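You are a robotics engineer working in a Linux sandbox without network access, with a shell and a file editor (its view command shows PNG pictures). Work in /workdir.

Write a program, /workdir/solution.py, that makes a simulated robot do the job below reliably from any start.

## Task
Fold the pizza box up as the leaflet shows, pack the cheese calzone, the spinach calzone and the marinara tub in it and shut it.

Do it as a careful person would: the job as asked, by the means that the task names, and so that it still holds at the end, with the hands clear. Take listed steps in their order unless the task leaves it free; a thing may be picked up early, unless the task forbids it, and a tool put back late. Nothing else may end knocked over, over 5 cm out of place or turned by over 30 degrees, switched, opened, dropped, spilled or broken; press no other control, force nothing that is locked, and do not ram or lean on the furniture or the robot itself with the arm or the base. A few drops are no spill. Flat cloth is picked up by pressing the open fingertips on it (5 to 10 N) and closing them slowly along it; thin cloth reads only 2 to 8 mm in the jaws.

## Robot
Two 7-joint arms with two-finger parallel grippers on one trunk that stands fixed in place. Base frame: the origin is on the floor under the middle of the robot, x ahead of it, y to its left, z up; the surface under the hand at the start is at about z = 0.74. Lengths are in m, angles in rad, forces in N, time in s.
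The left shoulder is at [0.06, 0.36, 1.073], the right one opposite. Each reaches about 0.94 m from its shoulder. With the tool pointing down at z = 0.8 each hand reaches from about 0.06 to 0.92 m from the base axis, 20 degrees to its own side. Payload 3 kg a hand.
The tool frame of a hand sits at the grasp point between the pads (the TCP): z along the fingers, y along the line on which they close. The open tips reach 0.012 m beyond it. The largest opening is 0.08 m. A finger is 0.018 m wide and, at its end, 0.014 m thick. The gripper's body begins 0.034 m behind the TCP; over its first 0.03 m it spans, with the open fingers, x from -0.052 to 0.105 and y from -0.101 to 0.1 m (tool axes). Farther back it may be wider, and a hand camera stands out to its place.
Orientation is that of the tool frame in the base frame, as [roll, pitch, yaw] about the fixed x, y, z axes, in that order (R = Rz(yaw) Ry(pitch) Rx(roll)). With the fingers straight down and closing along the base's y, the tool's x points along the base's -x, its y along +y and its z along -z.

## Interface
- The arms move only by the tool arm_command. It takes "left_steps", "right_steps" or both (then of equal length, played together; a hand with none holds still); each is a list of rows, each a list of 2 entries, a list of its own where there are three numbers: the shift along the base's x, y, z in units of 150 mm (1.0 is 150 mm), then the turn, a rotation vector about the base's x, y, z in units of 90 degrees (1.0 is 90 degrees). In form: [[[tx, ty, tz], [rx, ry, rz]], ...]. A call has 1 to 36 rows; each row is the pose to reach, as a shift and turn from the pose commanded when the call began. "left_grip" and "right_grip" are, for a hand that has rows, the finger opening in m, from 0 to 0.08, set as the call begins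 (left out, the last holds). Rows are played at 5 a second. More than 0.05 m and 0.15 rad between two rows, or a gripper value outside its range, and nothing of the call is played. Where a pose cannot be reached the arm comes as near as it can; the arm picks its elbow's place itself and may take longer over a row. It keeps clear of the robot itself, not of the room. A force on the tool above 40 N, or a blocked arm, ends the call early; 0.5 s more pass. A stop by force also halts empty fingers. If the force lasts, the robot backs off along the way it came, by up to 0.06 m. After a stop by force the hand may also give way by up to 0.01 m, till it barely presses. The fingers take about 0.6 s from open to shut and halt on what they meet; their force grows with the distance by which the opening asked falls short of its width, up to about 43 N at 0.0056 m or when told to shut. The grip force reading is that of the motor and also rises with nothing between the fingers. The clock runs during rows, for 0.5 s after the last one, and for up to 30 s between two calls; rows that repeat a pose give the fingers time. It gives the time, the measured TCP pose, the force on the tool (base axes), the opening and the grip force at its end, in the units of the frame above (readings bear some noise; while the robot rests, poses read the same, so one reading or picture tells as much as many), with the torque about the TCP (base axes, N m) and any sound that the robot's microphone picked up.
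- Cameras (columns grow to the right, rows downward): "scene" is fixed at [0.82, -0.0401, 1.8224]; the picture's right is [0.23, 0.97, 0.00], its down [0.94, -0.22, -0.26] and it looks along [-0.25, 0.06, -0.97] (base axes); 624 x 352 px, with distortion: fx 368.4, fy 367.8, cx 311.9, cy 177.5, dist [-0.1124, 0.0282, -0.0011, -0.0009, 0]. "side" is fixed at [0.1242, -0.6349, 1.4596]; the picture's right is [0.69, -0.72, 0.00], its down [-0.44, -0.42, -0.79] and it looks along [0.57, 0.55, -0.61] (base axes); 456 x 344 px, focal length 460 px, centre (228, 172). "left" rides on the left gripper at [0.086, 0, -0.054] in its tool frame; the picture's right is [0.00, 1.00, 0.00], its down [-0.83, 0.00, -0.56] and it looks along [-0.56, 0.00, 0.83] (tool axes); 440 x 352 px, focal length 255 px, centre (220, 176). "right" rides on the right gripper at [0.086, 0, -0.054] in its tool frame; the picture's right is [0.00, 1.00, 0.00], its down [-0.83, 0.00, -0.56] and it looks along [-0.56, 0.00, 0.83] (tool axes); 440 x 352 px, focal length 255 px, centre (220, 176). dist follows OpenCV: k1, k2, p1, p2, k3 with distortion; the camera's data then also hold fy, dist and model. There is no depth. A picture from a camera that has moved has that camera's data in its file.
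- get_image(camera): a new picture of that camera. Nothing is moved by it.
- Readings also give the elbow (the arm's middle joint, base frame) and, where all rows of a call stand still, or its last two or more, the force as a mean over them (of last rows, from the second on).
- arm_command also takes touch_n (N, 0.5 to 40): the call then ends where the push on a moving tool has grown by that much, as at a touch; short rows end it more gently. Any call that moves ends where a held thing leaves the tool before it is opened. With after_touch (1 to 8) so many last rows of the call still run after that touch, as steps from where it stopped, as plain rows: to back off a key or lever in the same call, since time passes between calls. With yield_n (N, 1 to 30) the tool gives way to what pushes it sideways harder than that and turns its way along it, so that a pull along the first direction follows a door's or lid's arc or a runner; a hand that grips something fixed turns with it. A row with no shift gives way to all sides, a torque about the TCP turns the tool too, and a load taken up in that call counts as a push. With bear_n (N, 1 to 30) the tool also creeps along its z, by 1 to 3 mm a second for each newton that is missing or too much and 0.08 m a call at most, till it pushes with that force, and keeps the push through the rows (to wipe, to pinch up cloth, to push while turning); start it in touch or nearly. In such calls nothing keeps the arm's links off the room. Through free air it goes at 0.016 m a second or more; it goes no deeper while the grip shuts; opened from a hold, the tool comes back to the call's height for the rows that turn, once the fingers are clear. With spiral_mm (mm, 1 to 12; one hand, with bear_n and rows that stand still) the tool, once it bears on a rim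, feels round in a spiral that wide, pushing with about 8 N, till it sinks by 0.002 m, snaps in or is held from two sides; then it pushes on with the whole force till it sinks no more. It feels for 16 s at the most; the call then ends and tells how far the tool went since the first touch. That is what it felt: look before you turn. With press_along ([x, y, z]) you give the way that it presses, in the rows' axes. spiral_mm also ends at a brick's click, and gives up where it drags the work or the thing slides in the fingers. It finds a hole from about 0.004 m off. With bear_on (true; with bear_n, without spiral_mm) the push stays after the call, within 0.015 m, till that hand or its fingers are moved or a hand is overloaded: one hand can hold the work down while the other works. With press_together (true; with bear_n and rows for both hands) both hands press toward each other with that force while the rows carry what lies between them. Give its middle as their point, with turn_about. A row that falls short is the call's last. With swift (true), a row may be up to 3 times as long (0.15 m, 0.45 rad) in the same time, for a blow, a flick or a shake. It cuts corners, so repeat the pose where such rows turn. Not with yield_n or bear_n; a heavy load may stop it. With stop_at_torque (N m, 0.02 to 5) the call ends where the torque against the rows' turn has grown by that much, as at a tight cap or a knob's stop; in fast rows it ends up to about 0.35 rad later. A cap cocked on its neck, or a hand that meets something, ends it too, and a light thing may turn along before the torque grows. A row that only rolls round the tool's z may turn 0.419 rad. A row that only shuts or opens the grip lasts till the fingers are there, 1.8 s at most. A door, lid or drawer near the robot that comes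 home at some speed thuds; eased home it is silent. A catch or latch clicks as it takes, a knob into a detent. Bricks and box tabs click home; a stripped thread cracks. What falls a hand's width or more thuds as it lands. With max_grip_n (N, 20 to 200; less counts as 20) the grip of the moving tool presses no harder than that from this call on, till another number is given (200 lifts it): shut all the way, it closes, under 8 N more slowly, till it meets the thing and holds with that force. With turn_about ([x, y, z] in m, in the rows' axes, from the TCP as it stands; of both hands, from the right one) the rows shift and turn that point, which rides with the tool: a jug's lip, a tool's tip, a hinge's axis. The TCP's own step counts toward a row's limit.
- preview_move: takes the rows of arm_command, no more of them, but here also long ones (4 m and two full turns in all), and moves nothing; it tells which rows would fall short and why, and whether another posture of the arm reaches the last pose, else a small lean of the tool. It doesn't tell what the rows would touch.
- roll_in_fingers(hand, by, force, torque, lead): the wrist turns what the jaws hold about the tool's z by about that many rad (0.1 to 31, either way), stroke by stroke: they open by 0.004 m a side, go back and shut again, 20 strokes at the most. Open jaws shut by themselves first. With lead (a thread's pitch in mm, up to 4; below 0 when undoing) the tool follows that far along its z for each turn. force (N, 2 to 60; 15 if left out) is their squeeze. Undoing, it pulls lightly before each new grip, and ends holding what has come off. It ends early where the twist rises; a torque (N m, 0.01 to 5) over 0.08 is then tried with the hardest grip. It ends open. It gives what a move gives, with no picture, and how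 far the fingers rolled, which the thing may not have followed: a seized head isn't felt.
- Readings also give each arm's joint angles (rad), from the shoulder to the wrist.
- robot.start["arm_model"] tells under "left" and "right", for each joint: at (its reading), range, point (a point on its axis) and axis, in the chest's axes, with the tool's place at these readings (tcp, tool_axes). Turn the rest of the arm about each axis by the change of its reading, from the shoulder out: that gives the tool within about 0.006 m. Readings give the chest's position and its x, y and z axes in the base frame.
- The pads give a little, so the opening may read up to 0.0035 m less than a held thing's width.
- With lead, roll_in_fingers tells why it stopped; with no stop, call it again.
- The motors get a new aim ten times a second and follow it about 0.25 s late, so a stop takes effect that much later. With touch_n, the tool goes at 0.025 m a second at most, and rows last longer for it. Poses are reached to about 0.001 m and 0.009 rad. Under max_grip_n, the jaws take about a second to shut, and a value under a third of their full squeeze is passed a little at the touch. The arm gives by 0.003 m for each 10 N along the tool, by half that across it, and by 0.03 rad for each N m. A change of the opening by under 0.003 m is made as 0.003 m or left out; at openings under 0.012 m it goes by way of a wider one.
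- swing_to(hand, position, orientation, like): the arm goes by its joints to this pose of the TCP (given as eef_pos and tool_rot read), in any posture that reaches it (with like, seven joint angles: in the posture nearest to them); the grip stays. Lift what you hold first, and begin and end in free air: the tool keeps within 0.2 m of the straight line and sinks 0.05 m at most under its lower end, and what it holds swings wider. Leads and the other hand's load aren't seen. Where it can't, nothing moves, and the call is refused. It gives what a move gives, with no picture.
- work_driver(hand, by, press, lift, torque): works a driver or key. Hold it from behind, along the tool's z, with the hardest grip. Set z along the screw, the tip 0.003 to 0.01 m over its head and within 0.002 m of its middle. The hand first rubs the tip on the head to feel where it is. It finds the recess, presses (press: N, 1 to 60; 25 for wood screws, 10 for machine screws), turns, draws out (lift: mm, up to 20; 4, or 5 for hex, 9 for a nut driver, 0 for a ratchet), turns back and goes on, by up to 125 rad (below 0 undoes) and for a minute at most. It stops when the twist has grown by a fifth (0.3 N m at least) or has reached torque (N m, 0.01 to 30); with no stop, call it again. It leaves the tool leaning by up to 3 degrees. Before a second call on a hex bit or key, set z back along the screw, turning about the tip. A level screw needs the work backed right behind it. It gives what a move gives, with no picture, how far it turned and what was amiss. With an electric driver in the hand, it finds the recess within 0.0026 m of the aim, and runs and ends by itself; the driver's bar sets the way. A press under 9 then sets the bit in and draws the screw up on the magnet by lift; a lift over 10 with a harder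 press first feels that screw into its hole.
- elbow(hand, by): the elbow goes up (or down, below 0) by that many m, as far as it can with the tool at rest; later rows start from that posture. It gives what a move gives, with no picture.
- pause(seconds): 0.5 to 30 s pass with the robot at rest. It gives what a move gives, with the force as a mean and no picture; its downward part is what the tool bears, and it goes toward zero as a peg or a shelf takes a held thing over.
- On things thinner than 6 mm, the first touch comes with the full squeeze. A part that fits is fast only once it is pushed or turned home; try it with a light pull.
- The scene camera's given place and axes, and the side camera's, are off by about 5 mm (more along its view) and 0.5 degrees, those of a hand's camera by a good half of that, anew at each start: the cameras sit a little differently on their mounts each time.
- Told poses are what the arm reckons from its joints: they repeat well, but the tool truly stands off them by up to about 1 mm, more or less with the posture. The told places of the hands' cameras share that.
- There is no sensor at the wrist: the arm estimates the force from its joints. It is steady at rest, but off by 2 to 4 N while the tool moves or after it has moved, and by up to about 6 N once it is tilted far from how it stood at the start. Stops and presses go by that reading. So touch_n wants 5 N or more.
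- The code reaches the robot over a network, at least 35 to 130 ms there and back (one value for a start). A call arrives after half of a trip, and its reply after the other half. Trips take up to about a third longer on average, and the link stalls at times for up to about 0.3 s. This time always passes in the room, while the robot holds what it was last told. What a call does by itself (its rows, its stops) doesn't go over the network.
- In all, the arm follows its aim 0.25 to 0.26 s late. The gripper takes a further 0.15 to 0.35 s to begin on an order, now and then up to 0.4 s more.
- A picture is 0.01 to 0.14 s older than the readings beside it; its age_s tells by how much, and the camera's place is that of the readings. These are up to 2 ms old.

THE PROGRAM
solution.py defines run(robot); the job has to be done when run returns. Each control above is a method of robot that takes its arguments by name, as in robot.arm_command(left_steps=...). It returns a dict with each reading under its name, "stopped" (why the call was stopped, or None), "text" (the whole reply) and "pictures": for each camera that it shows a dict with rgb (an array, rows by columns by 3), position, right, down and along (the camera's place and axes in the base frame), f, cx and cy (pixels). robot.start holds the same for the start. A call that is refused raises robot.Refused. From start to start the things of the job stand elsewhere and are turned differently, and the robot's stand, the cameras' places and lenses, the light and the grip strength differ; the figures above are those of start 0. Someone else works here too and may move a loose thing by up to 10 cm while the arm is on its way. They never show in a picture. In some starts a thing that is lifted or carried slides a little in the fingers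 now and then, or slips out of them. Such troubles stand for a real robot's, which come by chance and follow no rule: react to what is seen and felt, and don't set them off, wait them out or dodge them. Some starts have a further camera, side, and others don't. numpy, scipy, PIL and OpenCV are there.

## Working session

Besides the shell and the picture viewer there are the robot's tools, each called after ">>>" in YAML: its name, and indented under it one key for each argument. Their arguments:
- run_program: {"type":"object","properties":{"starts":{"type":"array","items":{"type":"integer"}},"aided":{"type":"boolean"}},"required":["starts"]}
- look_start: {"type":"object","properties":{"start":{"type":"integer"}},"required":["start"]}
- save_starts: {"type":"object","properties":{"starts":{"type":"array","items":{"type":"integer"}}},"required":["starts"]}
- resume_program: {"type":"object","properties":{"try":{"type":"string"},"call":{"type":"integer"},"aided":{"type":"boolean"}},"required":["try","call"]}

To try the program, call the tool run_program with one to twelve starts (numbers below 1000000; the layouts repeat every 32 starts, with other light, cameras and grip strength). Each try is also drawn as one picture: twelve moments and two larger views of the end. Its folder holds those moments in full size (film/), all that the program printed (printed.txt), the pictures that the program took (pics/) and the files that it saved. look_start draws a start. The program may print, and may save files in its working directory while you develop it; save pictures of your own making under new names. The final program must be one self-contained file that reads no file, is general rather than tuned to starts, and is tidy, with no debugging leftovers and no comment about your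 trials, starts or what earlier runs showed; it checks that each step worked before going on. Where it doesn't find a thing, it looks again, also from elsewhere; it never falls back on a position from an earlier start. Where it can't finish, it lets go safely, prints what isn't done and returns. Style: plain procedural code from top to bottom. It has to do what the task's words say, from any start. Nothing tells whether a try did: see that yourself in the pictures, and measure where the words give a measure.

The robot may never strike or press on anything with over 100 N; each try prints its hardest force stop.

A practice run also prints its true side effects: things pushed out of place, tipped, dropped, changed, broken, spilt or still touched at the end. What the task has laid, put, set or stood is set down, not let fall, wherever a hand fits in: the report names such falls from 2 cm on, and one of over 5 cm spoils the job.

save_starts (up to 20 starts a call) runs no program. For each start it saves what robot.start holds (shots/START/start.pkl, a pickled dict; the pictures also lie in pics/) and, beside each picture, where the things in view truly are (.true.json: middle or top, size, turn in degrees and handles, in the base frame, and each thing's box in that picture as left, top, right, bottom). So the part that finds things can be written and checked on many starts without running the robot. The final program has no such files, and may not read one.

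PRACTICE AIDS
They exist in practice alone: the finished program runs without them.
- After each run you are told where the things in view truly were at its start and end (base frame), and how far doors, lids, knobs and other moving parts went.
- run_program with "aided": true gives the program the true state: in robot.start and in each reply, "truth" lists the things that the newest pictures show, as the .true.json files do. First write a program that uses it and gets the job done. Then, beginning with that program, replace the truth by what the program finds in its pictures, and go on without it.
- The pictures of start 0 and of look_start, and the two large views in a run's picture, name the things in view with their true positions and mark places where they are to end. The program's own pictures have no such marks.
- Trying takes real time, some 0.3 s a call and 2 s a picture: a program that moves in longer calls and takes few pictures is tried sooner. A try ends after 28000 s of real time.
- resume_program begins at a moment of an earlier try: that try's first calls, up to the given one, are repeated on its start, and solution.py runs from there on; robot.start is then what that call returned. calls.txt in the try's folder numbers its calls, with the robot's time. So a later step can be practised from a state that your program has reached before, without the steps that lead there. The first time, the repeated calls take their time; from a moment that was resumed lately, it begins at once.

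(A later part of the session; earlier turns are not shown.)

View /workdir/m.png

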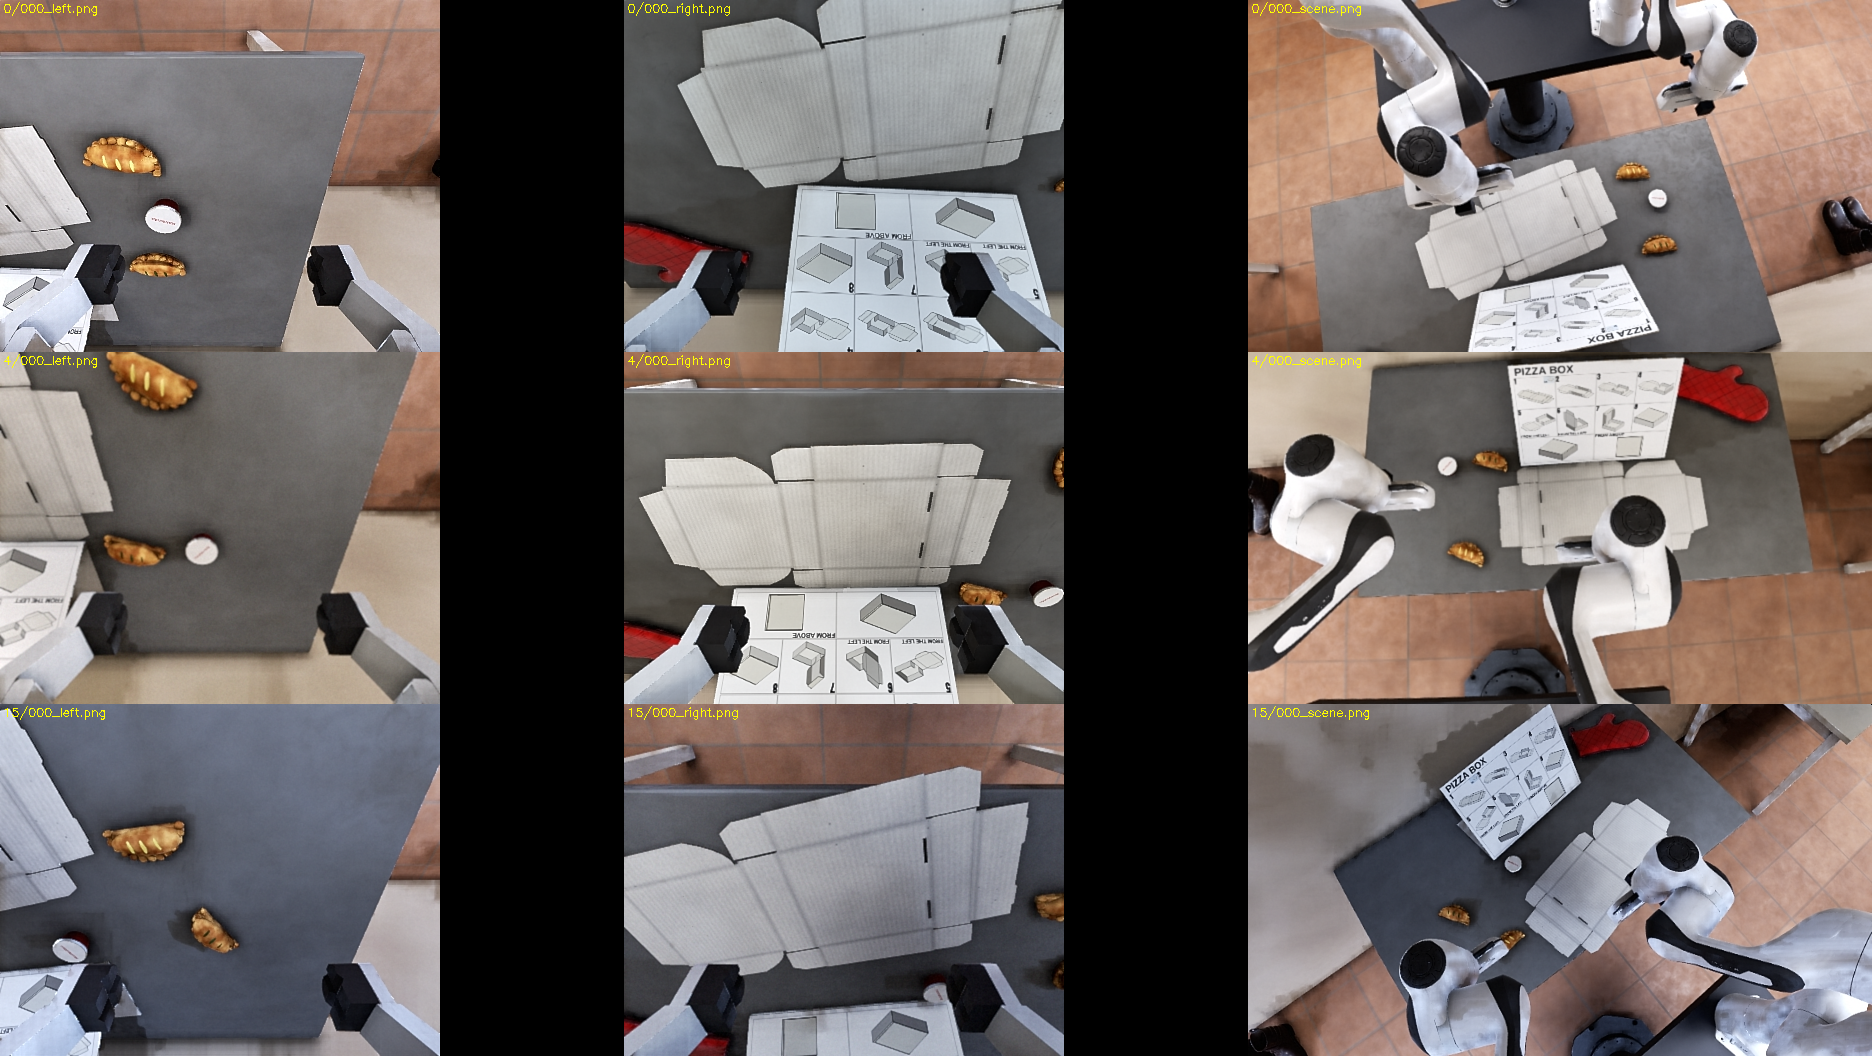

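```bash
cd /workdir; for r in 019 024 025 026 027; do echo "## $r"; cat runs/${r}_start27/log.txt | sed -e "s/ T([^)]*)//g" -e "s/'//g" -e 's/left lid wing: [0-9.]*,\? \?//' | cut -c1-235; done
```

```text
## 019
[1] look {Llid wing: 0.9, Rback: 54.6} [([0.512, -0.163, 0.742], -179.0, 0)]
[2]  l(-81.6 615.1 309.7) F(1.8 0.8 2.3) op29.6/0.0 R(-0.3 -44.7 29.9) F(0.2 -1.1 -1.4) op69.5/0.0  
[3]  l(-81.6 615.1 309.7) F(1.5 1.2 2.1) op29.6/0.0 R(0.1 -45.7 17.1) F(-0.5 0.3 -0.5) op69.5/0.1 stopped in row 1 (right hand): touch 
[4]  l(-82.0 615.2 309.9) F(1.6 1.3 2.0) op29.6/0.2 R(0.3 -45.6 16.7) F(-5.8 -1.0 21.8) op70.1/1.5  
[5]  L(-88.3 236.4 -7.1) F(2.0 0.3 0.8) op0.0/25.1 r(0.4 -45.5 16.7) F(-5.9 -0.9 22.7) op70.1/1.5  
[6]  L(-88.2 213.4 -6.6) F(2.1 3.8 1.5) op0.0/25.0 r(0.5 -45.5 16.7) F(-5.3 -1.4 22.0) op70.1/1.3  
[7] look {Lback: 54.6, Rback: 54.6, Rfront: 54.0, Lside: 56.8, Rside: 56.8, Lfront: 53.6} [([0.512, -0.163, 0.741], -179.0, 0)]
[8]  L(-86.1 200.1 35.7) F(-1.9 6.6 2.0) op0.0/24.4 r(1.1 -46.0 16.5) F(-3.5 -2.1 20.4) op70.1/0.8  
[9] look {Rfront: 54.0, inner wall: 10.7, wall top: 11.7, Lback: 54.6, Rback: 54.6, Lside: 56.8, Rside: 56.8, front wall: 13.4, Lfront: 53.6} [([0.512, -0.164, 0.741], -180.0, 0)]
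[10]  L(-65.0 167.7 59.2) F(2.3 2.9 -1.2) op0.0/24.7 r(4.0 -47.3 16.4) F(3.4 -4.2 17.7) op69.1/0.1  
[11] look {Rfront: 54.6, inner wall: 6.4, wall top: 14.7, front wall: 39.9, Rback: 54.6, Lback: 54.6, Rside: 56.8, Lside: 56.7, Lfront: 54.5} [([0.52, -0.168, 0.741], 176.0, 0)]
[12]  L(-36.6 132.7 63.4) F(-0.1 3.5 -0.1) op0.0/25.0 r(3.8 -47.3 16.3) F(3.0 -3.8 17.8) op69.1/0.1  
[13] look {Rfront: 76.8, wall top: 11.0, inner wall: 3.0, front wall: 69.6, Rback: 54.6, Lback: 54.6, Rside: 55.5, Lside: 55.0, Lfront: 76.7} [([0.52, -0.168, 0.741], 177.0, 0)]
[14]  L(-11.0 112.2 53.1) F(0.3 2.1 2.5) op0.0/25.4 r(3.9 -47.3 16.3) F(2.8 -3.7 18.2) op69.1/0.2  
[15] look {wall top: 6.6, front wall: 88.2, inner wall: 1.9, Rfront: 89.5, Rback: 54.6, Lback: 54.6, Lfront: 89.5, Rside: 55.3, Lside: 54.8} [([0.52, -0.168, 0.741], 176.0, 0)]
[16]  L(0.1 102.7 46.3) F(2.3 1.7 1.5) op0.0/24.7 r(3.9 -47.3 16.3) F(2.5 -3.9 18.6) op69.1/0.0  
[17] look {wall top: 5.6, front wall: 99.5, inner wall: 1.6, Rfront: 106.8, Lfront: 106.6, Rback: 54.6, Lback: 54.6, Rside: 55.4, Lside: 54.8} [([0.52, -0.168, 0.741], 176.0, 0)]
[18] look {wall top: 5.6, front wall: 99.4, inner wall: 1.6, Rfront: 106.7, Lfront: 106.5, Rback: 54.6, Lback: 54.6, Rside: 55.4, Lside: 54.8} [([0.519, -0.168, 0.741], 176.0, 0)]
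[19] look {wall top: 5.6, front wall: 99.4, inner wall: 1.6, Rfront: 106.7, Lfront: 106.5, Rback: 54.6, Lback: 54.6, Rside: 55.4, Lside: 54.8} [([0.519, -0.168, 0.741], 176.0, 0)]
[20]  L(-0.8 227.2 142.0) F(1.5 2.0 0.6) op0.0/25.4 r(3.2 -47.3 16.4) F(1.3 -4.4 17.7) op69.1/0.0  
[21] look {Rback: 54.6, Lback: 54.6, inner wall: 1.6, Rside: 55.1, Lside: 54.5, wall top: 5.6, front wall: 55.4, Rfront: 66.7, Lfront: 66.5} [([0.519, -0.168, 0.741], 176.0, 0)]
[22]  l(0.3 226.8 142.3) F(1.9 2.1 0.8) op0.0/24.4 R(0.4 -45.5 107.7) F(-1.8 -1.1 -2.2) op69.5/0.1  
[23] look {inner wall: 1.6, Rback: 54.6, Lback: 54.6, Rside: 55.1, wall top: 5.6, Lside: 54.5, front wall: 55.1, Rfront: 66.4, Lfront: 66.2} [([0.518, -0.167, 0.741], 176.0, 0)]
## 024
[1] look {inner wall: 1.6, Rback: 54.6, Lback: 54.6, Rside: 55.1, wall top: 5.6, Lside: 54.5, front wall: 55.1, Rfront: 66.4, Lfront: 66.2} [([0.518, -0.167, 0.741], 176.0, 0)]
[2]  l(-25.9 229.6 142.6) F(1.6 1.6 0.4) op0.0/24.9 R(-0.9 -160.5 130.7) F(-0.5 0.7 -0.6) op69.5/0.0  
[3]  L(-0.6 300.5 199.9) F(2.7 -0.4 1.2) op0.0/25.3 r(-0.5 -159.3 130.7) F(-0.8 0.0 -0.6) op69.5/0.1  
[4] swing left (-0.0 300.1 200.3) want [ 0.17  0.14  0.28  2.27 -0.05  0.74 -1.16] got [ 0.25  0.13  0.2   2.27 -0.04  0.74 -1.16] 
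[5]  L(-135.6 44.6 165.6) F(-0.7 -0.4 1.8) op0.0/25.0 r(-0.5 -159.5 130.6) F(-0.9 -1.0 0.4) op69.5/0.1  
[6]  L(-128.7 44.8 54.2) F(1.6 -0.5 1.8) op35.1/0.0 r(-0.3 -159.7 130.4) F(-0.8 -1.0 0.6) op69.5/0.0  
[7]  L(-112.8 44.7 31.5) F(0.2 0.8 2.0) op35.1/0.1 r(-0.2 -159.7 130.2) F(-1.1 -1.5 0.7) op69.5/0.2  
[8]  L(-112.4 44.9 31.7) F(0.9 0.9 2.5) op2.7/31.9 r(-0.1 -159.7 130.2) F(-1.0 -1.5 0.6) op69.5/0.1  
[9] a72 L(-102.9 44.5 36.5) F(-0.0 1.9 1.3) op2.7/31.6 r(-0.2 -159.7 130.2) F(-1.0 -1.5 0.6) op69.5/0.1  
[10] look {Rside: 71.3, Rfront: 73.2, front wall: 51.5, Rback: 54.6, wall top: 5.6, Lback: 54.6, inner wall: 1.6, Llid wing: 0.9} [([0.518, -0.169, 0.741], 176.0, 0)]
[11] a90 L(-91.9 44.5 38.5) F(1.7 1.9 2.8) op2.7/32.7 r(-0.2 -159.7 130.2) F(-1.1 -1.6 0.7) op69.5/0.1  
[12] look {Rside: 89.0, Rfront: 86.4, front wall: 51.1, wall top: 5.6, Rback: 54.6, Lback: 54.6, inner wall: 1.6, Lfront: 63.1, Llid wing: 0.9} [([0.518, -0.169, 0.741], 176.0, 0)]
[13]  l(-91.4 44.6 38.6) F(2.7 1.6 1.8) op2.7/31.7 R(23.8 -107.7 39.4) F(-1.2 -1.0 -1.2) op0.0/24.5  
[14]  l(-91.5 44.8 38.6) F(2.4 2.2 1.8) op2.7/31.9 R(24.8 -108.6 32.1) F(-2.0 -2.6 5.7) op0.0/25.5  
[15] look {Rside: 89.0, Rfront: 86.4, Lback: 52.8, Rback: 54.6, front wall: 51.1, wall top: 5.6, Lside: 55.3, inner wall: 1.6, Llid wing: 0.9, Lfront: 63.5} [([0.518, -0.168, 0.742], 176.0, 0)]
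[16]  l(-91.6 44.8 38.6) F(2.1 2.6 1.8) op2.7/31.9 R(23.3 -109.8 30.2) F(-1.7 -2.9 7.5) op0.0/24.3  
[17] look {Rside: 89.0, Rfront: 86.5, Lback: 50.6, Rback: 54.6, front wall: 51.0, wall top: 5.6, Lside: 58.5, inner wall: 1.6, Llid wing: 0.9, Lfront: 65.0} [([0.518, -0.168, 0.742], 176.0, 0)]
[18]  l(-91.6 44.8 38.6) F(1.5 2.6 1.7) op2.7/31.7 R(12.1 -108.2 26.9) F(1.1 -1.8 3.4) op0.0/24.7  
[19] look {Rside: 89.0, Rfront: 86.5, Lback: 52.6, Rback: 54.6, front wall: 50.8, wall top: 5.6, Lside: 68.2, inner wall: 1.6, Llid wing: 0.9, Lfront: 70.8} [([0.518, -0.168, 0.742], 176.0, 0)]
[20]  l(-91.5 44.8 38.7) F(1.6 2.6 1.7) op2.7/31.9 R(2.5 -107.9 25.0) F(1.5 -0.2 2.6) op0.0/25.1  
[21] look {Rside: 89.1, Rfront: 86.5, Rback: 54.6, Lback: 53.8, front wall: 50.4, wall top: 5.6, inner wall: 1.6, Lside: 76.9, Lfront: 76.8, Llid wing: 0.9} [([0.518, -0.168, 0.742], 176.0, 0)]
[22]  l(-91.5 44.8 38.7) F(1.9 2.5 1.9) op2.7/32.1 R(-5.7 -108.1 21.5) F(1.2 -0.6 3.2) op0.0/24.9  
[23] look {Rside: 89.1, Rfront: 86.5, Rback: 54.6, Lback: 54.4, front wall: 50.4, wall top: 5.6, inner wall: 1.6, Lside: 85.3, Lfront: 83.4} [([0.518, -0.168, 0.742], 176.0, 0)]
[24]  l(-91.5 44.9 38.8) F(2.1 2.9 2.1) op2.7/32.1 R(-9.6 -108.7 20.1) F(3.7 -2.2 7.6) op0.0/24.9  
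[25] look {Rside: 89.1, Rfront: 86.5, Rback: 52.3, Lback: 54.4, front wall: 50.4, wall top: 5.6, inner wall: 1.6, Lside: 88.8, Lfront: 86.2} [([0.519, -0.168, 0.742], 176.0, 0)]
[26]  l(-91.4 44.8 39.1) F(2.8 2.5 2.4) op2.7/32.1 R(-9.6 -109.0 19.9) F(2.8 -2.1 13.4) op0.0/25.0  
[27] look {Rside: 89.2, Rfront: 86.6, Rback: 52.1, Lback: 54.1, front wall: 50.4, wall top: 5.6, inner wall: 1.6, Lside: 88.9, Lfront: 86.3} [([0.518, -0.168, 0.742], 176.0, 0)]
[28]  L(-91.5 45.0 38.7) F(2.1 1.0 0.3) op24.8/0.0 r(-9.6 -110.2 19.4) F(1.1 -5.3 11.5) op0.0/25.4  
[29]  L(-96.7 45.4 131.2) F(0.6 1.2 0.1) op24.8/0.0 r(-9.8 -110.3 19.3) F(0.5 -5.6 11.2) op0.0/25.0  
[30] look {back wall: 2.2, Rback: 52.0, Lback: 54.1, Rside: 89.3, Rfront: 86.7, Lside: 88.9, inner wall: 1.6, wall top: 5.6, front wall: 50.4, Llid wing: 0.9} [([0.519, -0.168, 0.745], 176.0, 2)]
[31] look {back wall: 2.3, Rback: 52.0, Lback: 54.1, Rside: 89.3, Rfront: 86.7, Lside: 88.9, inner wall: 1.6, wall top: 5.6, front wall: 50.4, Llid wing: 0.9} [([0.519, -0.168, 0.745], 176.0, 2)]
## 025
[1] look {back wall: 2.3, Rback: 52.0, Lback: 54.1, Rside: 89.3, Rfront: 86.7, Lside: 88.9, inner wall: 1.6, wall top: 5.6, front wall: 50.4} [([0.519, -0.168, 0.745], 176.0, 2)]
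[2]  l(-97.2 45.8 131.5) F(0.3 1.5 0.7) op24.8/0.1 R(-10.2 -110.2 18.3) F(-1.3 -7.0 23.7) op0.0/25.2  
[3]  L(-0.0 213.6 74.0) F(2.9 -0.1 -0.4) op39.7/0.0 r(-10.4 -110.3 18.1) F(-2.0 -7.4 24.4) op0.0/24.8  
[4] look {back wall: 4.0, Rback: 52.3, inner wall: 1.6, Lback: 53.9, wall top: 5.6, front wall: 50.4, Rside: 89.6, Rfront: 86.9, Lfront: 86.2, Lside: 88.7} [([0.519, -0.167, 0.748], 176.0, 4)]
[5]  L(-0.2 163.6 86.6) F(2.3 1.6 2.2) op39.7/0.1 r(-10.4 -110.3 18.1) F(-1.4 -7.0 24.2) op0.0/25.0  
[6] look {back wall: 4.0, inner wall: 1.9, wall top: 7.6, Rback: 52.3, front wall: 63.5, Lback: 53.9, Rfront: 87.9, Lfront: 87.5, Rside: 89.6, Lside: 88.8} [([0.519, -0.167, 0.748], 176.0, 4)]
[7]  L(-0.5 133.3 90.5) F(0.6 1.2 0.2) op39.5/0.1 r(-10.6 -110.5 18.0) F(-1.9 -7.7 23.8) op0.0/25.3  
[8] look {back wall: 4.3, wall top: 8.0, inner wall: 2.1, Rback: 52.3, front wall: 84.3, Lback: 53.9, Rfront: 89.2, Lfront: 89.2, Rside: 89.4, Lside: 89.0} [([0.519, -0.167, 0.749], 176.0, 4)]
[9]  L(-0.4 113.4 87.3) F(-1.1 5.6 3.0) op38.9/0.1 r(-11.0 -110.7 18.0) F(-2.2 -8.2 23.7) op0.0/24.9  
[10] look {back wall: 4.8, wall top: 24.5, inner wall: 11.4, front wall: 90.5, Rback: 52.4, Lback: 54.3, Rfront: 90.1, Lfront: 90.1, Rside: 89.1, Lside: 89.1} [([0.519, -0.167, 0.749], 176.0, 5)]
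[11]  L(1.3 97.5 79.8) F(1.0 5.8 4.5) op39.1/0.0 r(-10.1 -110.1 18.5) F(-1.0 -7.2 23.9) op0.0/25.0  
[12] look {wall top: 52.8, back wall: 3.6, inner wall: 9.7, front wall: 90.5, Rback: 52.3, Lfront: 90.1, Rfront: 90.1, Lback: 53.6, Rside: 89.8, Lside: 89.0} [([0.519, -0.167, 0.747], 176.0, 3)]
[13]  L(0.8 87.2 67.5) F(1.5 3.3 5.6) op39.5/0.1 r(-9.7 -108.8 18.6) F(-0.3 -4.6 24.6) op0.0/25.4  
[14] look {wall top: 69.4, inner wall: 11.7, back wall: 1.2, front wall: 90.5, Rback: 50.3, Rfront: 90.0, Lfront: 90.1, Lback: 52.0, Rside: 91.5, Lside: 89.5} [([0.519, -0.167, 0.743], 176.0, 1)]
[15]  L(0.3 83.9 56.2) F(2.3 4.0 6.1) op39.9/1.1 r(-10.2 -108.2 18.8) F(-0.7 -3.6 25.0) op0.0/25.0  
[16] look {wall top: 88.8, inner wall: 11.7, front wall: 90.5, Rback: 49.8, Rfront: 90.0, Lfront: 90.0, Lback: 51.5, Rside: 91.5, Lside: 90.1} [([0.519, -0.167, 0.741], 176.0, 0)]
[17]  L(1.0 81.2 47.4) F(1.8 4.3 9.6) op40.1/1.9 r(-10.3 -108.3 18.8) F(0.2 -3.2 24.7) op0.0/25.1  
[18] look {inner wall: 19.1, wall top: 98.5, front wall: 90.5, Rback: 49.7, Lfront: 90.0, Rfront: 90.0, Lback: 51.4, Rside: 91.5, Lside: 90.3} [([0.519, -0.167, 0.741], 176.0, 0)]
[19]  L(0.5 79.1 36.9) F(2.5 1.7 7.6) op40.3/2.2 r(-10.4 -108.3 18.8) F(-0.6 -3.9 25.3) op0.0/24.8  
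[20] look {inner wall: 35.1, front wall: 90.5, wall top: 98.4, Rback: 49.6, Rfront: 90.0, Lfront: 90.0, Lback: 51.3, Rside: 91.5, Lside: 90.4} [([0.519, -0.167, 0.741], 176.0, 0)]
[21]  L(0.7 83.3 35.5) F(3.0 4.7 6.9) op31.9/4.5 r(-10.5 -108.4 18.7) F(-0.9 -4.5 24.9) op0.0/25.3  
[22] look {inner wall: 45.4, front wall: 90.5, wall top: 98.1, Rback: 49.5, Rfront: 90.0, Lfront: 90.0, Lback: 51.2, Rside: 91.5, Lside: 90.6} [([0.519, -0.167, 0.741], 176.0, 0)]
[23]  L(-0.3 85.8 34.6) F(1.6 1.3 1.8) op26.0/3.9 r(-10.6 -108.3 19.1) F(-1.1 -0.9 2.2) op0.0/25.1 stopped in row 2 (left hand): the held thing left the tool;  
[24] look {inner wall: 53.9, front wall: 90.4, wall top: 97.9, Rback: 49.7, Rfront: 90.0, Lfront: 90.0, Lback: 51.6, Rside: 91.4, Lside: 90.6} [([0.518, -0.168, 0.742], 176.0, 0)]
[25]  L(1.2 88.7 34.9) F(3.3 0.1 3.1) op21.0/7.7 r(-10.5 -108.4 19.2) F(-1.3 -0.6 1.1) op0.0/25.0  
[26] look {inner wall: 62.8, front wall: 89.2, wall top: 96.7, Rback: 50.6, Rfront: 89.6, Lfront: 89.6, Lback: 52.9, Rside: 91.1, Lside: 90.2} [([0.519, -0.168, 0.741], 175.0, 0)]
[27]  L(0.5 91.3 35.7) F(2.7 -0.9 5.5) op19.1/25.9 r(-10.3 -108.5 19.4) F(-1.5 -0.4 2.6) op0.0/24.9  
[28] look {inner wall: 70.4, front wall: 88.9, wall top: 91.6, Rback: 50.1, Rfront: 89.6, Lfront: 89.5, Lback: 52.7, Rside: 90.2, Lside: 89.3} [([0.519, -0.166, 0.741], 176.0, 0)]
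[29]  L(0.6 91.5 35.7) F(2.6 -1.7 5.7) op19.1/24.9 r(-10.2 -108.4 19.4) F(-1.1 0.1 2.5) op0.0/24.8  
[30] look {inner wall: 71.4, front wall: 88.9, wall top: 90.8, Rback: 50.1, Rfront: 89.6, Lfront: 89.5, Lback: 52.7, Rside: 90.3, Lside: 89.2} [([0.519, -0.166, 0.741], 176.0, 0)]
[31]  L(0.3 91.6 36.0) F(1.1 -0.0 3.9) op30.0/1.0 r(-10.0 -108.6 19.4) F(-1.0 -0.5 2.3) op0.0/25.1  
[32]  L(0.8 93.9 124.0) F(0.9 0.9 0.9) op29.6/0.1 r(-9.9 -108.7 19.3) F(-1.0 -0.4 0.5) op0.0/25.4  
[33] look {back wall: 4.4, inner wall: 38.2, Rback: 48.6, wall top: 54.9, Lback: 52.4, front wall: 55.0, Rfront: 81.1, Lfront: 79.3, Rside: 80.6, Lside: 78.0} [([0.522, -0.152, 0.749], 176.0, 4)]
[34]  l(1.2 93.4 123.9) F(0.7 1.3 0.8) op29.6/0.2 R(-10.4 -109.2 107.7) F(-0.7 -1.8 -1.0) op0.0/25.1  
[35] look {inner wall: 35.3, wall top: 50.5, Rback: 49.4, front wall: 52.8, Rfront: 74.5, Lfront: 74.5, Lback: 52.3, Rside: 65.1, Lside: 65.2} [([0.522, -0.152, 0.742], 176.0, 0)]
[36] look {inner wall: 35.3, wall top: 50.5, Rback: 49.4, front wall: 52.8, Rfront: 74.5, Lfront: 74.5, Lback: 52.3, Rside: 65.1, Lside: 65.2} [([0.522, -0.152, 0.742], 176.0, 0)]
## 026
[1] look {inner wall: 35.1, front wall: 90.5, wall top: 98.4, Rback: 49.6, Rfront: 90.0, Lfront: 90.0, Lback: 51.3, Rside: 91.5, Lside: 90.4} [([0.519, -0.167, 0.741], 176.0, 0)]
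[2]  L(0.2 82.9 32.6) F(0.4 4.4 9.7) op31.5/3.8 r(-10.2 -109.6 18.6) F(-0.9 -4.5 25.0) op0.0/25.2  
[3] look {inner wall: 51.2, front wall: 90.5, wall top: 98.3, Rback: 49.6, Rfront: 90.0, Lfront: 90.0, Lback: 51.2, Rside: 91.5, Lside: 90.5} [([0.519, -0.167, 0.741], 176.0, 0)]
[4]  L(0.3 85.2 31.4) F(1.6 -0.2 7.4) op27.3/12.7 r(-10.3 -109.7 18.6) F(-1.0 -4.3 25.1) op0.0/24.8  
[5] look {inner wall: 60.3, front wall: 90.4, wall top: 97.3, back wall: 0.5, Rback: 49.5, Rfront: 89.9, Lfront: 90.0, Lback: 51.1, Rside: 91.5, Lside: 90.6} [([0.519, -0.167, 0.742], 176.0, 0)]
[6]  L(-0.2 87.8 32.4) F(1.7 -0.4 8.6) op21.8/26.9 r(-10.4 -109.8 18.5) F(-1.0 -4.9 25.0) op0.0/25.4  
[7] look {inner wall: 82.9, front wall: 90.5, wall top: 81.5, back wall: 0.7, Rback: 49.4, Rfront: 90.0, Lfront: 90.0, Lback: 50.8, Rside: 91.5, Lside: 91.0, lid: -0.6} [([0.519, -0.167, 0.742], 176.0, 0)]
[8]  L(0.1 93.1 32.9) F(-1.4 10.3 10.2) op9.7/31.8 r(-10.3 -110.2 18.5) F(-1.1 -6.0 24.7) op0.0/24.5  
[9] look {inner wall: 110.4, front wall: 90.5, wall top: 69.6, back wall: 0.5, Rback: 49.4, Rfront: 90.0, Lfront: 90.0, Lback: 50.7, Rside: 91.5, Lside: 91.1, lid: -0.5} [([0.519, -0.168, 0.741], 176.0, 0)]
[10]  L(0.3 93.2 32.7) F(1.3 6.6 8.0) op9.0/30.0 r(-10.3 -110.3 18.5) F(-1.2 -6.0 24.8) op0.0/24.8  
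[11] look {inner wall: 110.9, front wall: 90.4, wall top: 69.1, back wall: 0.5, Rback: 49.4, Rfront: 89.9, Lfront: 89.9, Lback: 50.7, Rside: 91.5, Lside: 91.1, lid: -0.5} [([0.519, -0.168, 0.741], 176.0, 0)]
[12]  L(0.1 93.6 32.6) F(3.5 0.0 3.0) op9.7/32.0 r(-10.1 -110.3 18.5) F(-1.2 -5.6 25.0) op0.0/25.0  
[13] look {inner wall: 112.0, front wall: 90.0, wall top: 68.0, back wall: 0.5, Rback: 49.4, Rfront: 89.6, Lfront: 89.6, Lback: 50.5, Rside: 91.6, Lside: 91.1, lid: -0.5} [([0.519, -0.168, 0.741], 176.0, 0)]
[14]  L(-0.5 94.1 32.2) F(2.9 -1.3 0.5) op11.1/32.1 r(-10.1 -110.1 18.5) F(-0.7 -5.1 24.9) op0.0/24.9  
[15] look {inner wall: 112.8, front wall: 90.1, wall top: 67.1, back wall: 0.5, Rback: 49.4, Rfront: 89.7, Lfront: 89.7, Lback: 50.5, Rside: 91.6, Lside: 91.1, lid: -0.5} [([0.518, -0.167, 0.741], 176.0, 0)]
[16]  L(-0.9 93.9 31.9) F(3.1 0.9 6.1) op9.0/29.9 r(-10.4 -109.9 18.4) F(-0.8 -5.1 24.8) op0.0/25.5  
[17] look {inner wall: 108.6, front wall: 90.0, wall top: 71.5, back wall: 0.5, Rback: 49.4, Rfront: 89.6, Lfront: 89.6, Lback: 50.4, Rside: 91.5, Lside: 91.4, lid: -0.5} [([0.518, -0.167, 0.741], 176.0, 0)]
[18]  L(-0.9 93.9 31.9) F(2.4 2.3 5.5) op9.0/30.3 r(-10.4 -109.9 18.4) F(-1.3 -5.2 24.7) op0.0/24.9  
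[19] look {inner wall: 108.6, front wall: 90.0, wall top: 71.6, back wall: 0.5, Rback: 49.5, Rfront: 89.6, Lfront: 89.6, Lback: 50.3, Rside: 91.5, Lside: 91.5, lid: -0.5} [([0.518, -0.167, 0.741], 176.0, 0)]
[20]  L(-0.9 92.7 31.1) F(1.6 0.5 2.5) op30.0/0.0 r(-10.4 -110.5 17.9) F(-0.5 -5.9 23.1) op0.0/24.7  
[21]  L(-0.5 93.0 102.6) F(0.7 1.5 0.5) op30.0/0.1 r(-10.4 -110.5 17.9) F(-0.5 -6.1 23.1) op0.0/25.1  [left hand SHORT: row 3 (row 3: the arm would meet the other arm; short by 0.019 m and 0.0 rad)]
[22] look {back wall: 1.5, wall top: 74.3, Rback: 49.7, inner wall: 104.6, front wall: 89.7, Lback: 50.4, Lfront: 89.6, Rfront: 89.6, Rside: 91.4, Lside: 91.4} [([0.518, -0.167, 0.744], 176.0, 1)]
[23]  l(0.0 92.9 101.9) F(1.0 1.4 0.7) op30.0/0.0 R(-13.1 -108.5 98.0) F(-0.8 -1.3 -1.2) op0.0/24.9  
[24] look {wall top: 74.9, inner wall: 104.0, front wall: 89.7, Rback: 51.0, Lfront: 89.6, Rfront: 89.7, Lback: 53.7, Lside: 88.4, Rside: 88.4} [([0.518, -0.167, 0.742], 176.0, 0)]
[25] look {wall top: 74.9, inner wall: 104.0, front wall: 89.7, Rback: 51.0, Lfront: 89.6, Rfront: 89.7, Lback: 53.7, Lside: 88.4, Rside: 88.4} [([0.518, -0.167, 0.742], 176.0, 0)]
## 027
[1] look {inner wall: 108.6, front wall: 90.0, wall top: 71.6, back wall: 0.5, Rback: 49.5, Rfront: 89.6, Lfront: 89.6, Lback: 50.3, Rside: 91.5, Lside: 91.5, lid: -0.5} [([0.518, -0.167, 0.741], 176.0, 0)]
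[2]  L(0.1 92.6 30.8) F(1.9 0.7 2.8) op16.2/0.0 r(-9.5 -110.7 18.1) F(-0.8 -6.8 23.7) op0.0/25.1  
[3] look {front wall: 89.7, inner wall: 105.1, back wall: 1.5, wall top: 73.8, Rback: 49.7, Rfront: 89.6, Lfront: 89.6, Lback: 50.3, Rside: 91.4, Lside: 91.4} [([0.518, -0.167, 0.744], 176.0, 1)]
[4]  L(0.2 92.5 26.0) F(1.9 0.7 3.8) op16.2/0.0 r(-9.4 -110.2 18.3) F(-1.2 -6.1 24.6) op0.0/24.8  
[5]  L(0.3 92.7 22.5) F(1.3 -0.0 1.8) op16.2/0.0 r(-9.5 -109.4 18.9) F(-2.7 -2.3 2.7) op0.0/24.7 stopped in row 1 (left hand): touch  [heard: click, click]
[6] look {inner wall: 93.0, front wall: 89.5, wall top: 86.2, Rback: 50.0, Rfront: 89.6, Lfront: 89.6, Lback: 50.5, Rside: 91.3, Lside: 91.3} [([0.518, -0.167, 0.741], 176.0, 0)]
[7]  L(0.7 91.3 21.9) F(-0.9 1.4 15.4) op16.2/0.1 r(-9.0 -109.8 18.8) F(-1.6 -1.4 2.2) op0.0/25.4  
[8] look {inner wall: 93.0, front wall: 90.5, wall top: 86.2, Rback: 50.2, Lfront: 90.0, Rfront: 90.0, Lback: 50.0, Lside: 91.3, Rside: 91.3} [([0.518, -0.167, 0.741], 176.0, 0)]
[9]  L(-0.1 93.2 33.3) F(2.4 1.8 0.8) op16.2/0.1 r(-8.6 -110.3 18.6) F(-2.2 -2.3 2.6) op0.0/24.8  
[10] look {inner wall: 92.9, front wall: 89.5, wall top: 86.3, back wall: 0.5, Rback: 50.4, Rfront: 89.6, Lfront: 89.6, Lback: 50.0, Rside: 91.3, Lside: 91.3} [([0.519, -0.167, 0.742], 176.0, 0)]
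[11]  l(0.3 92.8 33.2) F(2.1 1.5 1.0) op16.2/0.1 R(-10.1 -130.5 89.6) F(-0.4 0.7 -3.4) op0.0/25.0  
[12] park l(-0.1 92.7 33.7) F(2.5 1.0 0.4) op16.2/0.0 R(-67.7 -439.0 309.6) F(-0.8 0.0 -0.9) op0.0/25.3  
[13] look {inner wall: 92.9, front wall: 89.5, wall top: 86.3, Rfront: 89.6, Lfront: 89.6, Rside: 91.3, Lside: 91.3, Rback: 50.4, Lback: 50.0} [([0.519, -0.167, 0.742], 176.0, 0)]
[14]  L(0.0 92.8 33.6) F(2.5 0.9 0.3) op9.2/31.9 r(-67.6 -438.9 309.6) F(-0.8 0.1 -0.9) op0.0/25.3  
[15]  L(-0.1 91.9 34.5) F(1.8 0.2 1.0) op9.2/31.9 r(80.4 -513.8 309.4) F(-0.2 -0.5 -1.2) op0.0/25.0  
[16]  L(-0.1 92.4 33.3) F(1.9 0.9 1.4) op9.2/31.9 r(80.4 -513.6 309.6) F(-0.4 -0.4 -1.1) op0.0/25.2  
[17]  L(0.3 93.3 33.5) F(2.1 1.2 1.4) op30.2/0.1 r(80.4 -513.6 309.5) F(-0.3 -0.4 -1.0) op0.0/24.9  
[18]  L(-0.2 93.7 143.9) F(0.2 -0.0 -0.1) op30.2/0.0 r(80.5 -513.5 309.5) F(-0.4 -1.0 -1.2) op0.0/25.2  
[19] look {wall top: 85.4, inner wall: 93.8, front wall: 89.5, Rfront: 89.6, Lfront: 89.6, Rside: 91.2, Lside: 91.1, Rback: 50.4, Lback: 50.1} [([0.52, -0.091, 0.741], 160.0, 0)]
every row is in reach
[20] swing right (0.4 -400.4 219.8) want [-0.25 -0.27 -0.45  2.74  0.79  1.13 -0.84] got [-0.25 -0.27 -0.45  2.74  0.79  1.13 -0.85] 
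[21]  l(-0.4 93.9 143.8) F(0.3 0.5 1.0) op30.2/0.0 R(-0.6 -412.0 1.2) F(1.4 -1.6 -2.0) op39.9/0.1  
[22] look {wall top: 85.4, inner wall: 93.8, front wall: 89.5, Rside: 91.2, Lside: 91.1, Llid wing: 0.8, Rback: 50.4, Lback: 50.1} [([0.52, -0.091, 0.741], 160.0, 0)]
[23]  l(-0.3 93.9 143.7) F(0.3 0.0 1.1) op30.2/0.0 R(-0.8 -364.7 1.5) F(1.7 -3.0 -3.1) op39.9/0.0  
[24]  l(-0.3 93.9 143.7) F(0.4 0.1 1.0) op30.2/0.1 R(-0.8 -364.7 1.5) F(1.7 -3.0 -3.1) op2.7/32.1  
[25]  L(-0.0 -142.6 30.0) F(1.8 1.3 1.3) op79.8/0.1 r(-0.6 -364.6 1.5) F(1.7 -2.9 -2.9) op2.7/32.3  
[26] look {Lback: 50.1, Rback: 50.4, Llid wing: 0.8, Lside: 91.0, Rside: 91.1, inner wall: 93.8, wall top: 85.4} [([0.52, -0.091, 0.742], 160.0, 0)]
[27]  L(-0.2 -110.6 27.7) F(0.2 0.3 1.4) op79.8/0.1 r(-0.8 -364.5 1.5) F(1.7 -1.6 -3.0) op2.7/32.5  
[28] look {Rback: 79.9, Lback: 82.9, Rside: 90.5, Lside: 90.3, Llid wing: 0.8, inner wall: 93.8, wall top: 85.4} [([0.527, -0.093, 0.742], 158.0, 0)]
[29]  L(0.2 -86.9 27.3) F(-0.4 -1.4 2.3) op79.8/0.0 r(-0.7 -364.1 1.5) F(1.7 -0.8 -3.1) op2.7/31.9  
[30] look {Rback: 126.5, Lback: 120.8, Rside: 90.4, Lside: 90.2, Llid wing: 0.8, inner wall: 93.8, wall top: 85.4} [([0.526, -0.093, 0.742], 159.0, 0)]
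[31]  L(0.5 -86.7 19.8) F(1.3 -0.3 3.6) op79.8/0.0 r(-0.8 -364.0 1.5) F(1.5 -1.5 -3.2) op2.7/32.1 stopped in row 1 (left hand): touch  
[32]  L(0.4 -87.1 19.4) F(-2.2 2.1 12.0) op79.8/0.2 r(-0.8 -364.0 1.6) F(1.8 -1.8 -3.2) op2.7/32.1  
[33] look {Rback: 125.8, Lback: 120.2, Rside: 89.8, Lside: 89.7, Llid wing: 0.8, inner wall: 93.8, wall top: 85.4} [([0.526, -0.093, 0.742], 159.0, 0)]
[34]  l(0.7 -87.3 19.5) F(-0.1 -0.1 10.1) op79.8/0.1 R(-1.1 -354.9 70.8) F(2.0 -0.1 -3.4) op2.5/32.0  
[35] look {lid flap: -1.9, back wall: 9.8, Rback: 125.4, Lback: 120.5, lid: 7.0, Rside: 89.7, Lside: 89.4, Llid wing: 0.8, inner wall: 93.8, wall top: 85.4} [([0.527, -0.093, 0.742], 158.0, 0)]
[36]  l(0.7 -87.8 19.7) F(0.5 -0.2 9.5) op79.8/0.1 R(-1.5 -328.0 136.0) F(1.5 -0.4 -5.4) op2.5/32.3  
[37] look {lid flap: -2.4, back wall: 21.8, Rback: 124.9, Lback: 120.6, lid: 11.1, Rside: 89.7, Lside: 89.0, Llid wing: 0.8, inner wall: 93.8, wall top: 85.4} [([0.527, -0.094, 0.742], 158.0, 0)]
[38]  l(0.6 -87.8 19.7) F(0.2 0.3 10.2) op79.8/0.0 R(-0.7 -285.7 191.0) F(0.8 -2.0 -3.2) op2.5/32.1  
[39] look {lid flap: -2.8, back wall: 36.8, Rback: 125.0, Lback: 120.4, lid: 11.1, Rside: 89.4, Lside: 88.9, Llid wing: 0.8, inner wall: 93.8, wall top: 85.4} [([0.527, -0.094, 0.742], 158.0, 1)]
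[40]  L(0.6 -87.8 19.6) F(-0.3 0.1 11.0) op0.0/22.2 r(-0.7 -285.2 191.4) F(0.5 -0.8 -4.0) op2.5/31.8  
[41] look {lid flap: -2.9, back wall: 37.0, Rback: 85.3, Lback: 118.3, lid: 11.0, Rside: 89.4, Lside: 88.9, Llid wing: 0.8, inner wall: 93.8, wall top: 85.4} [([0.527, -0.094, 0.742], 158.0, 1)]
```

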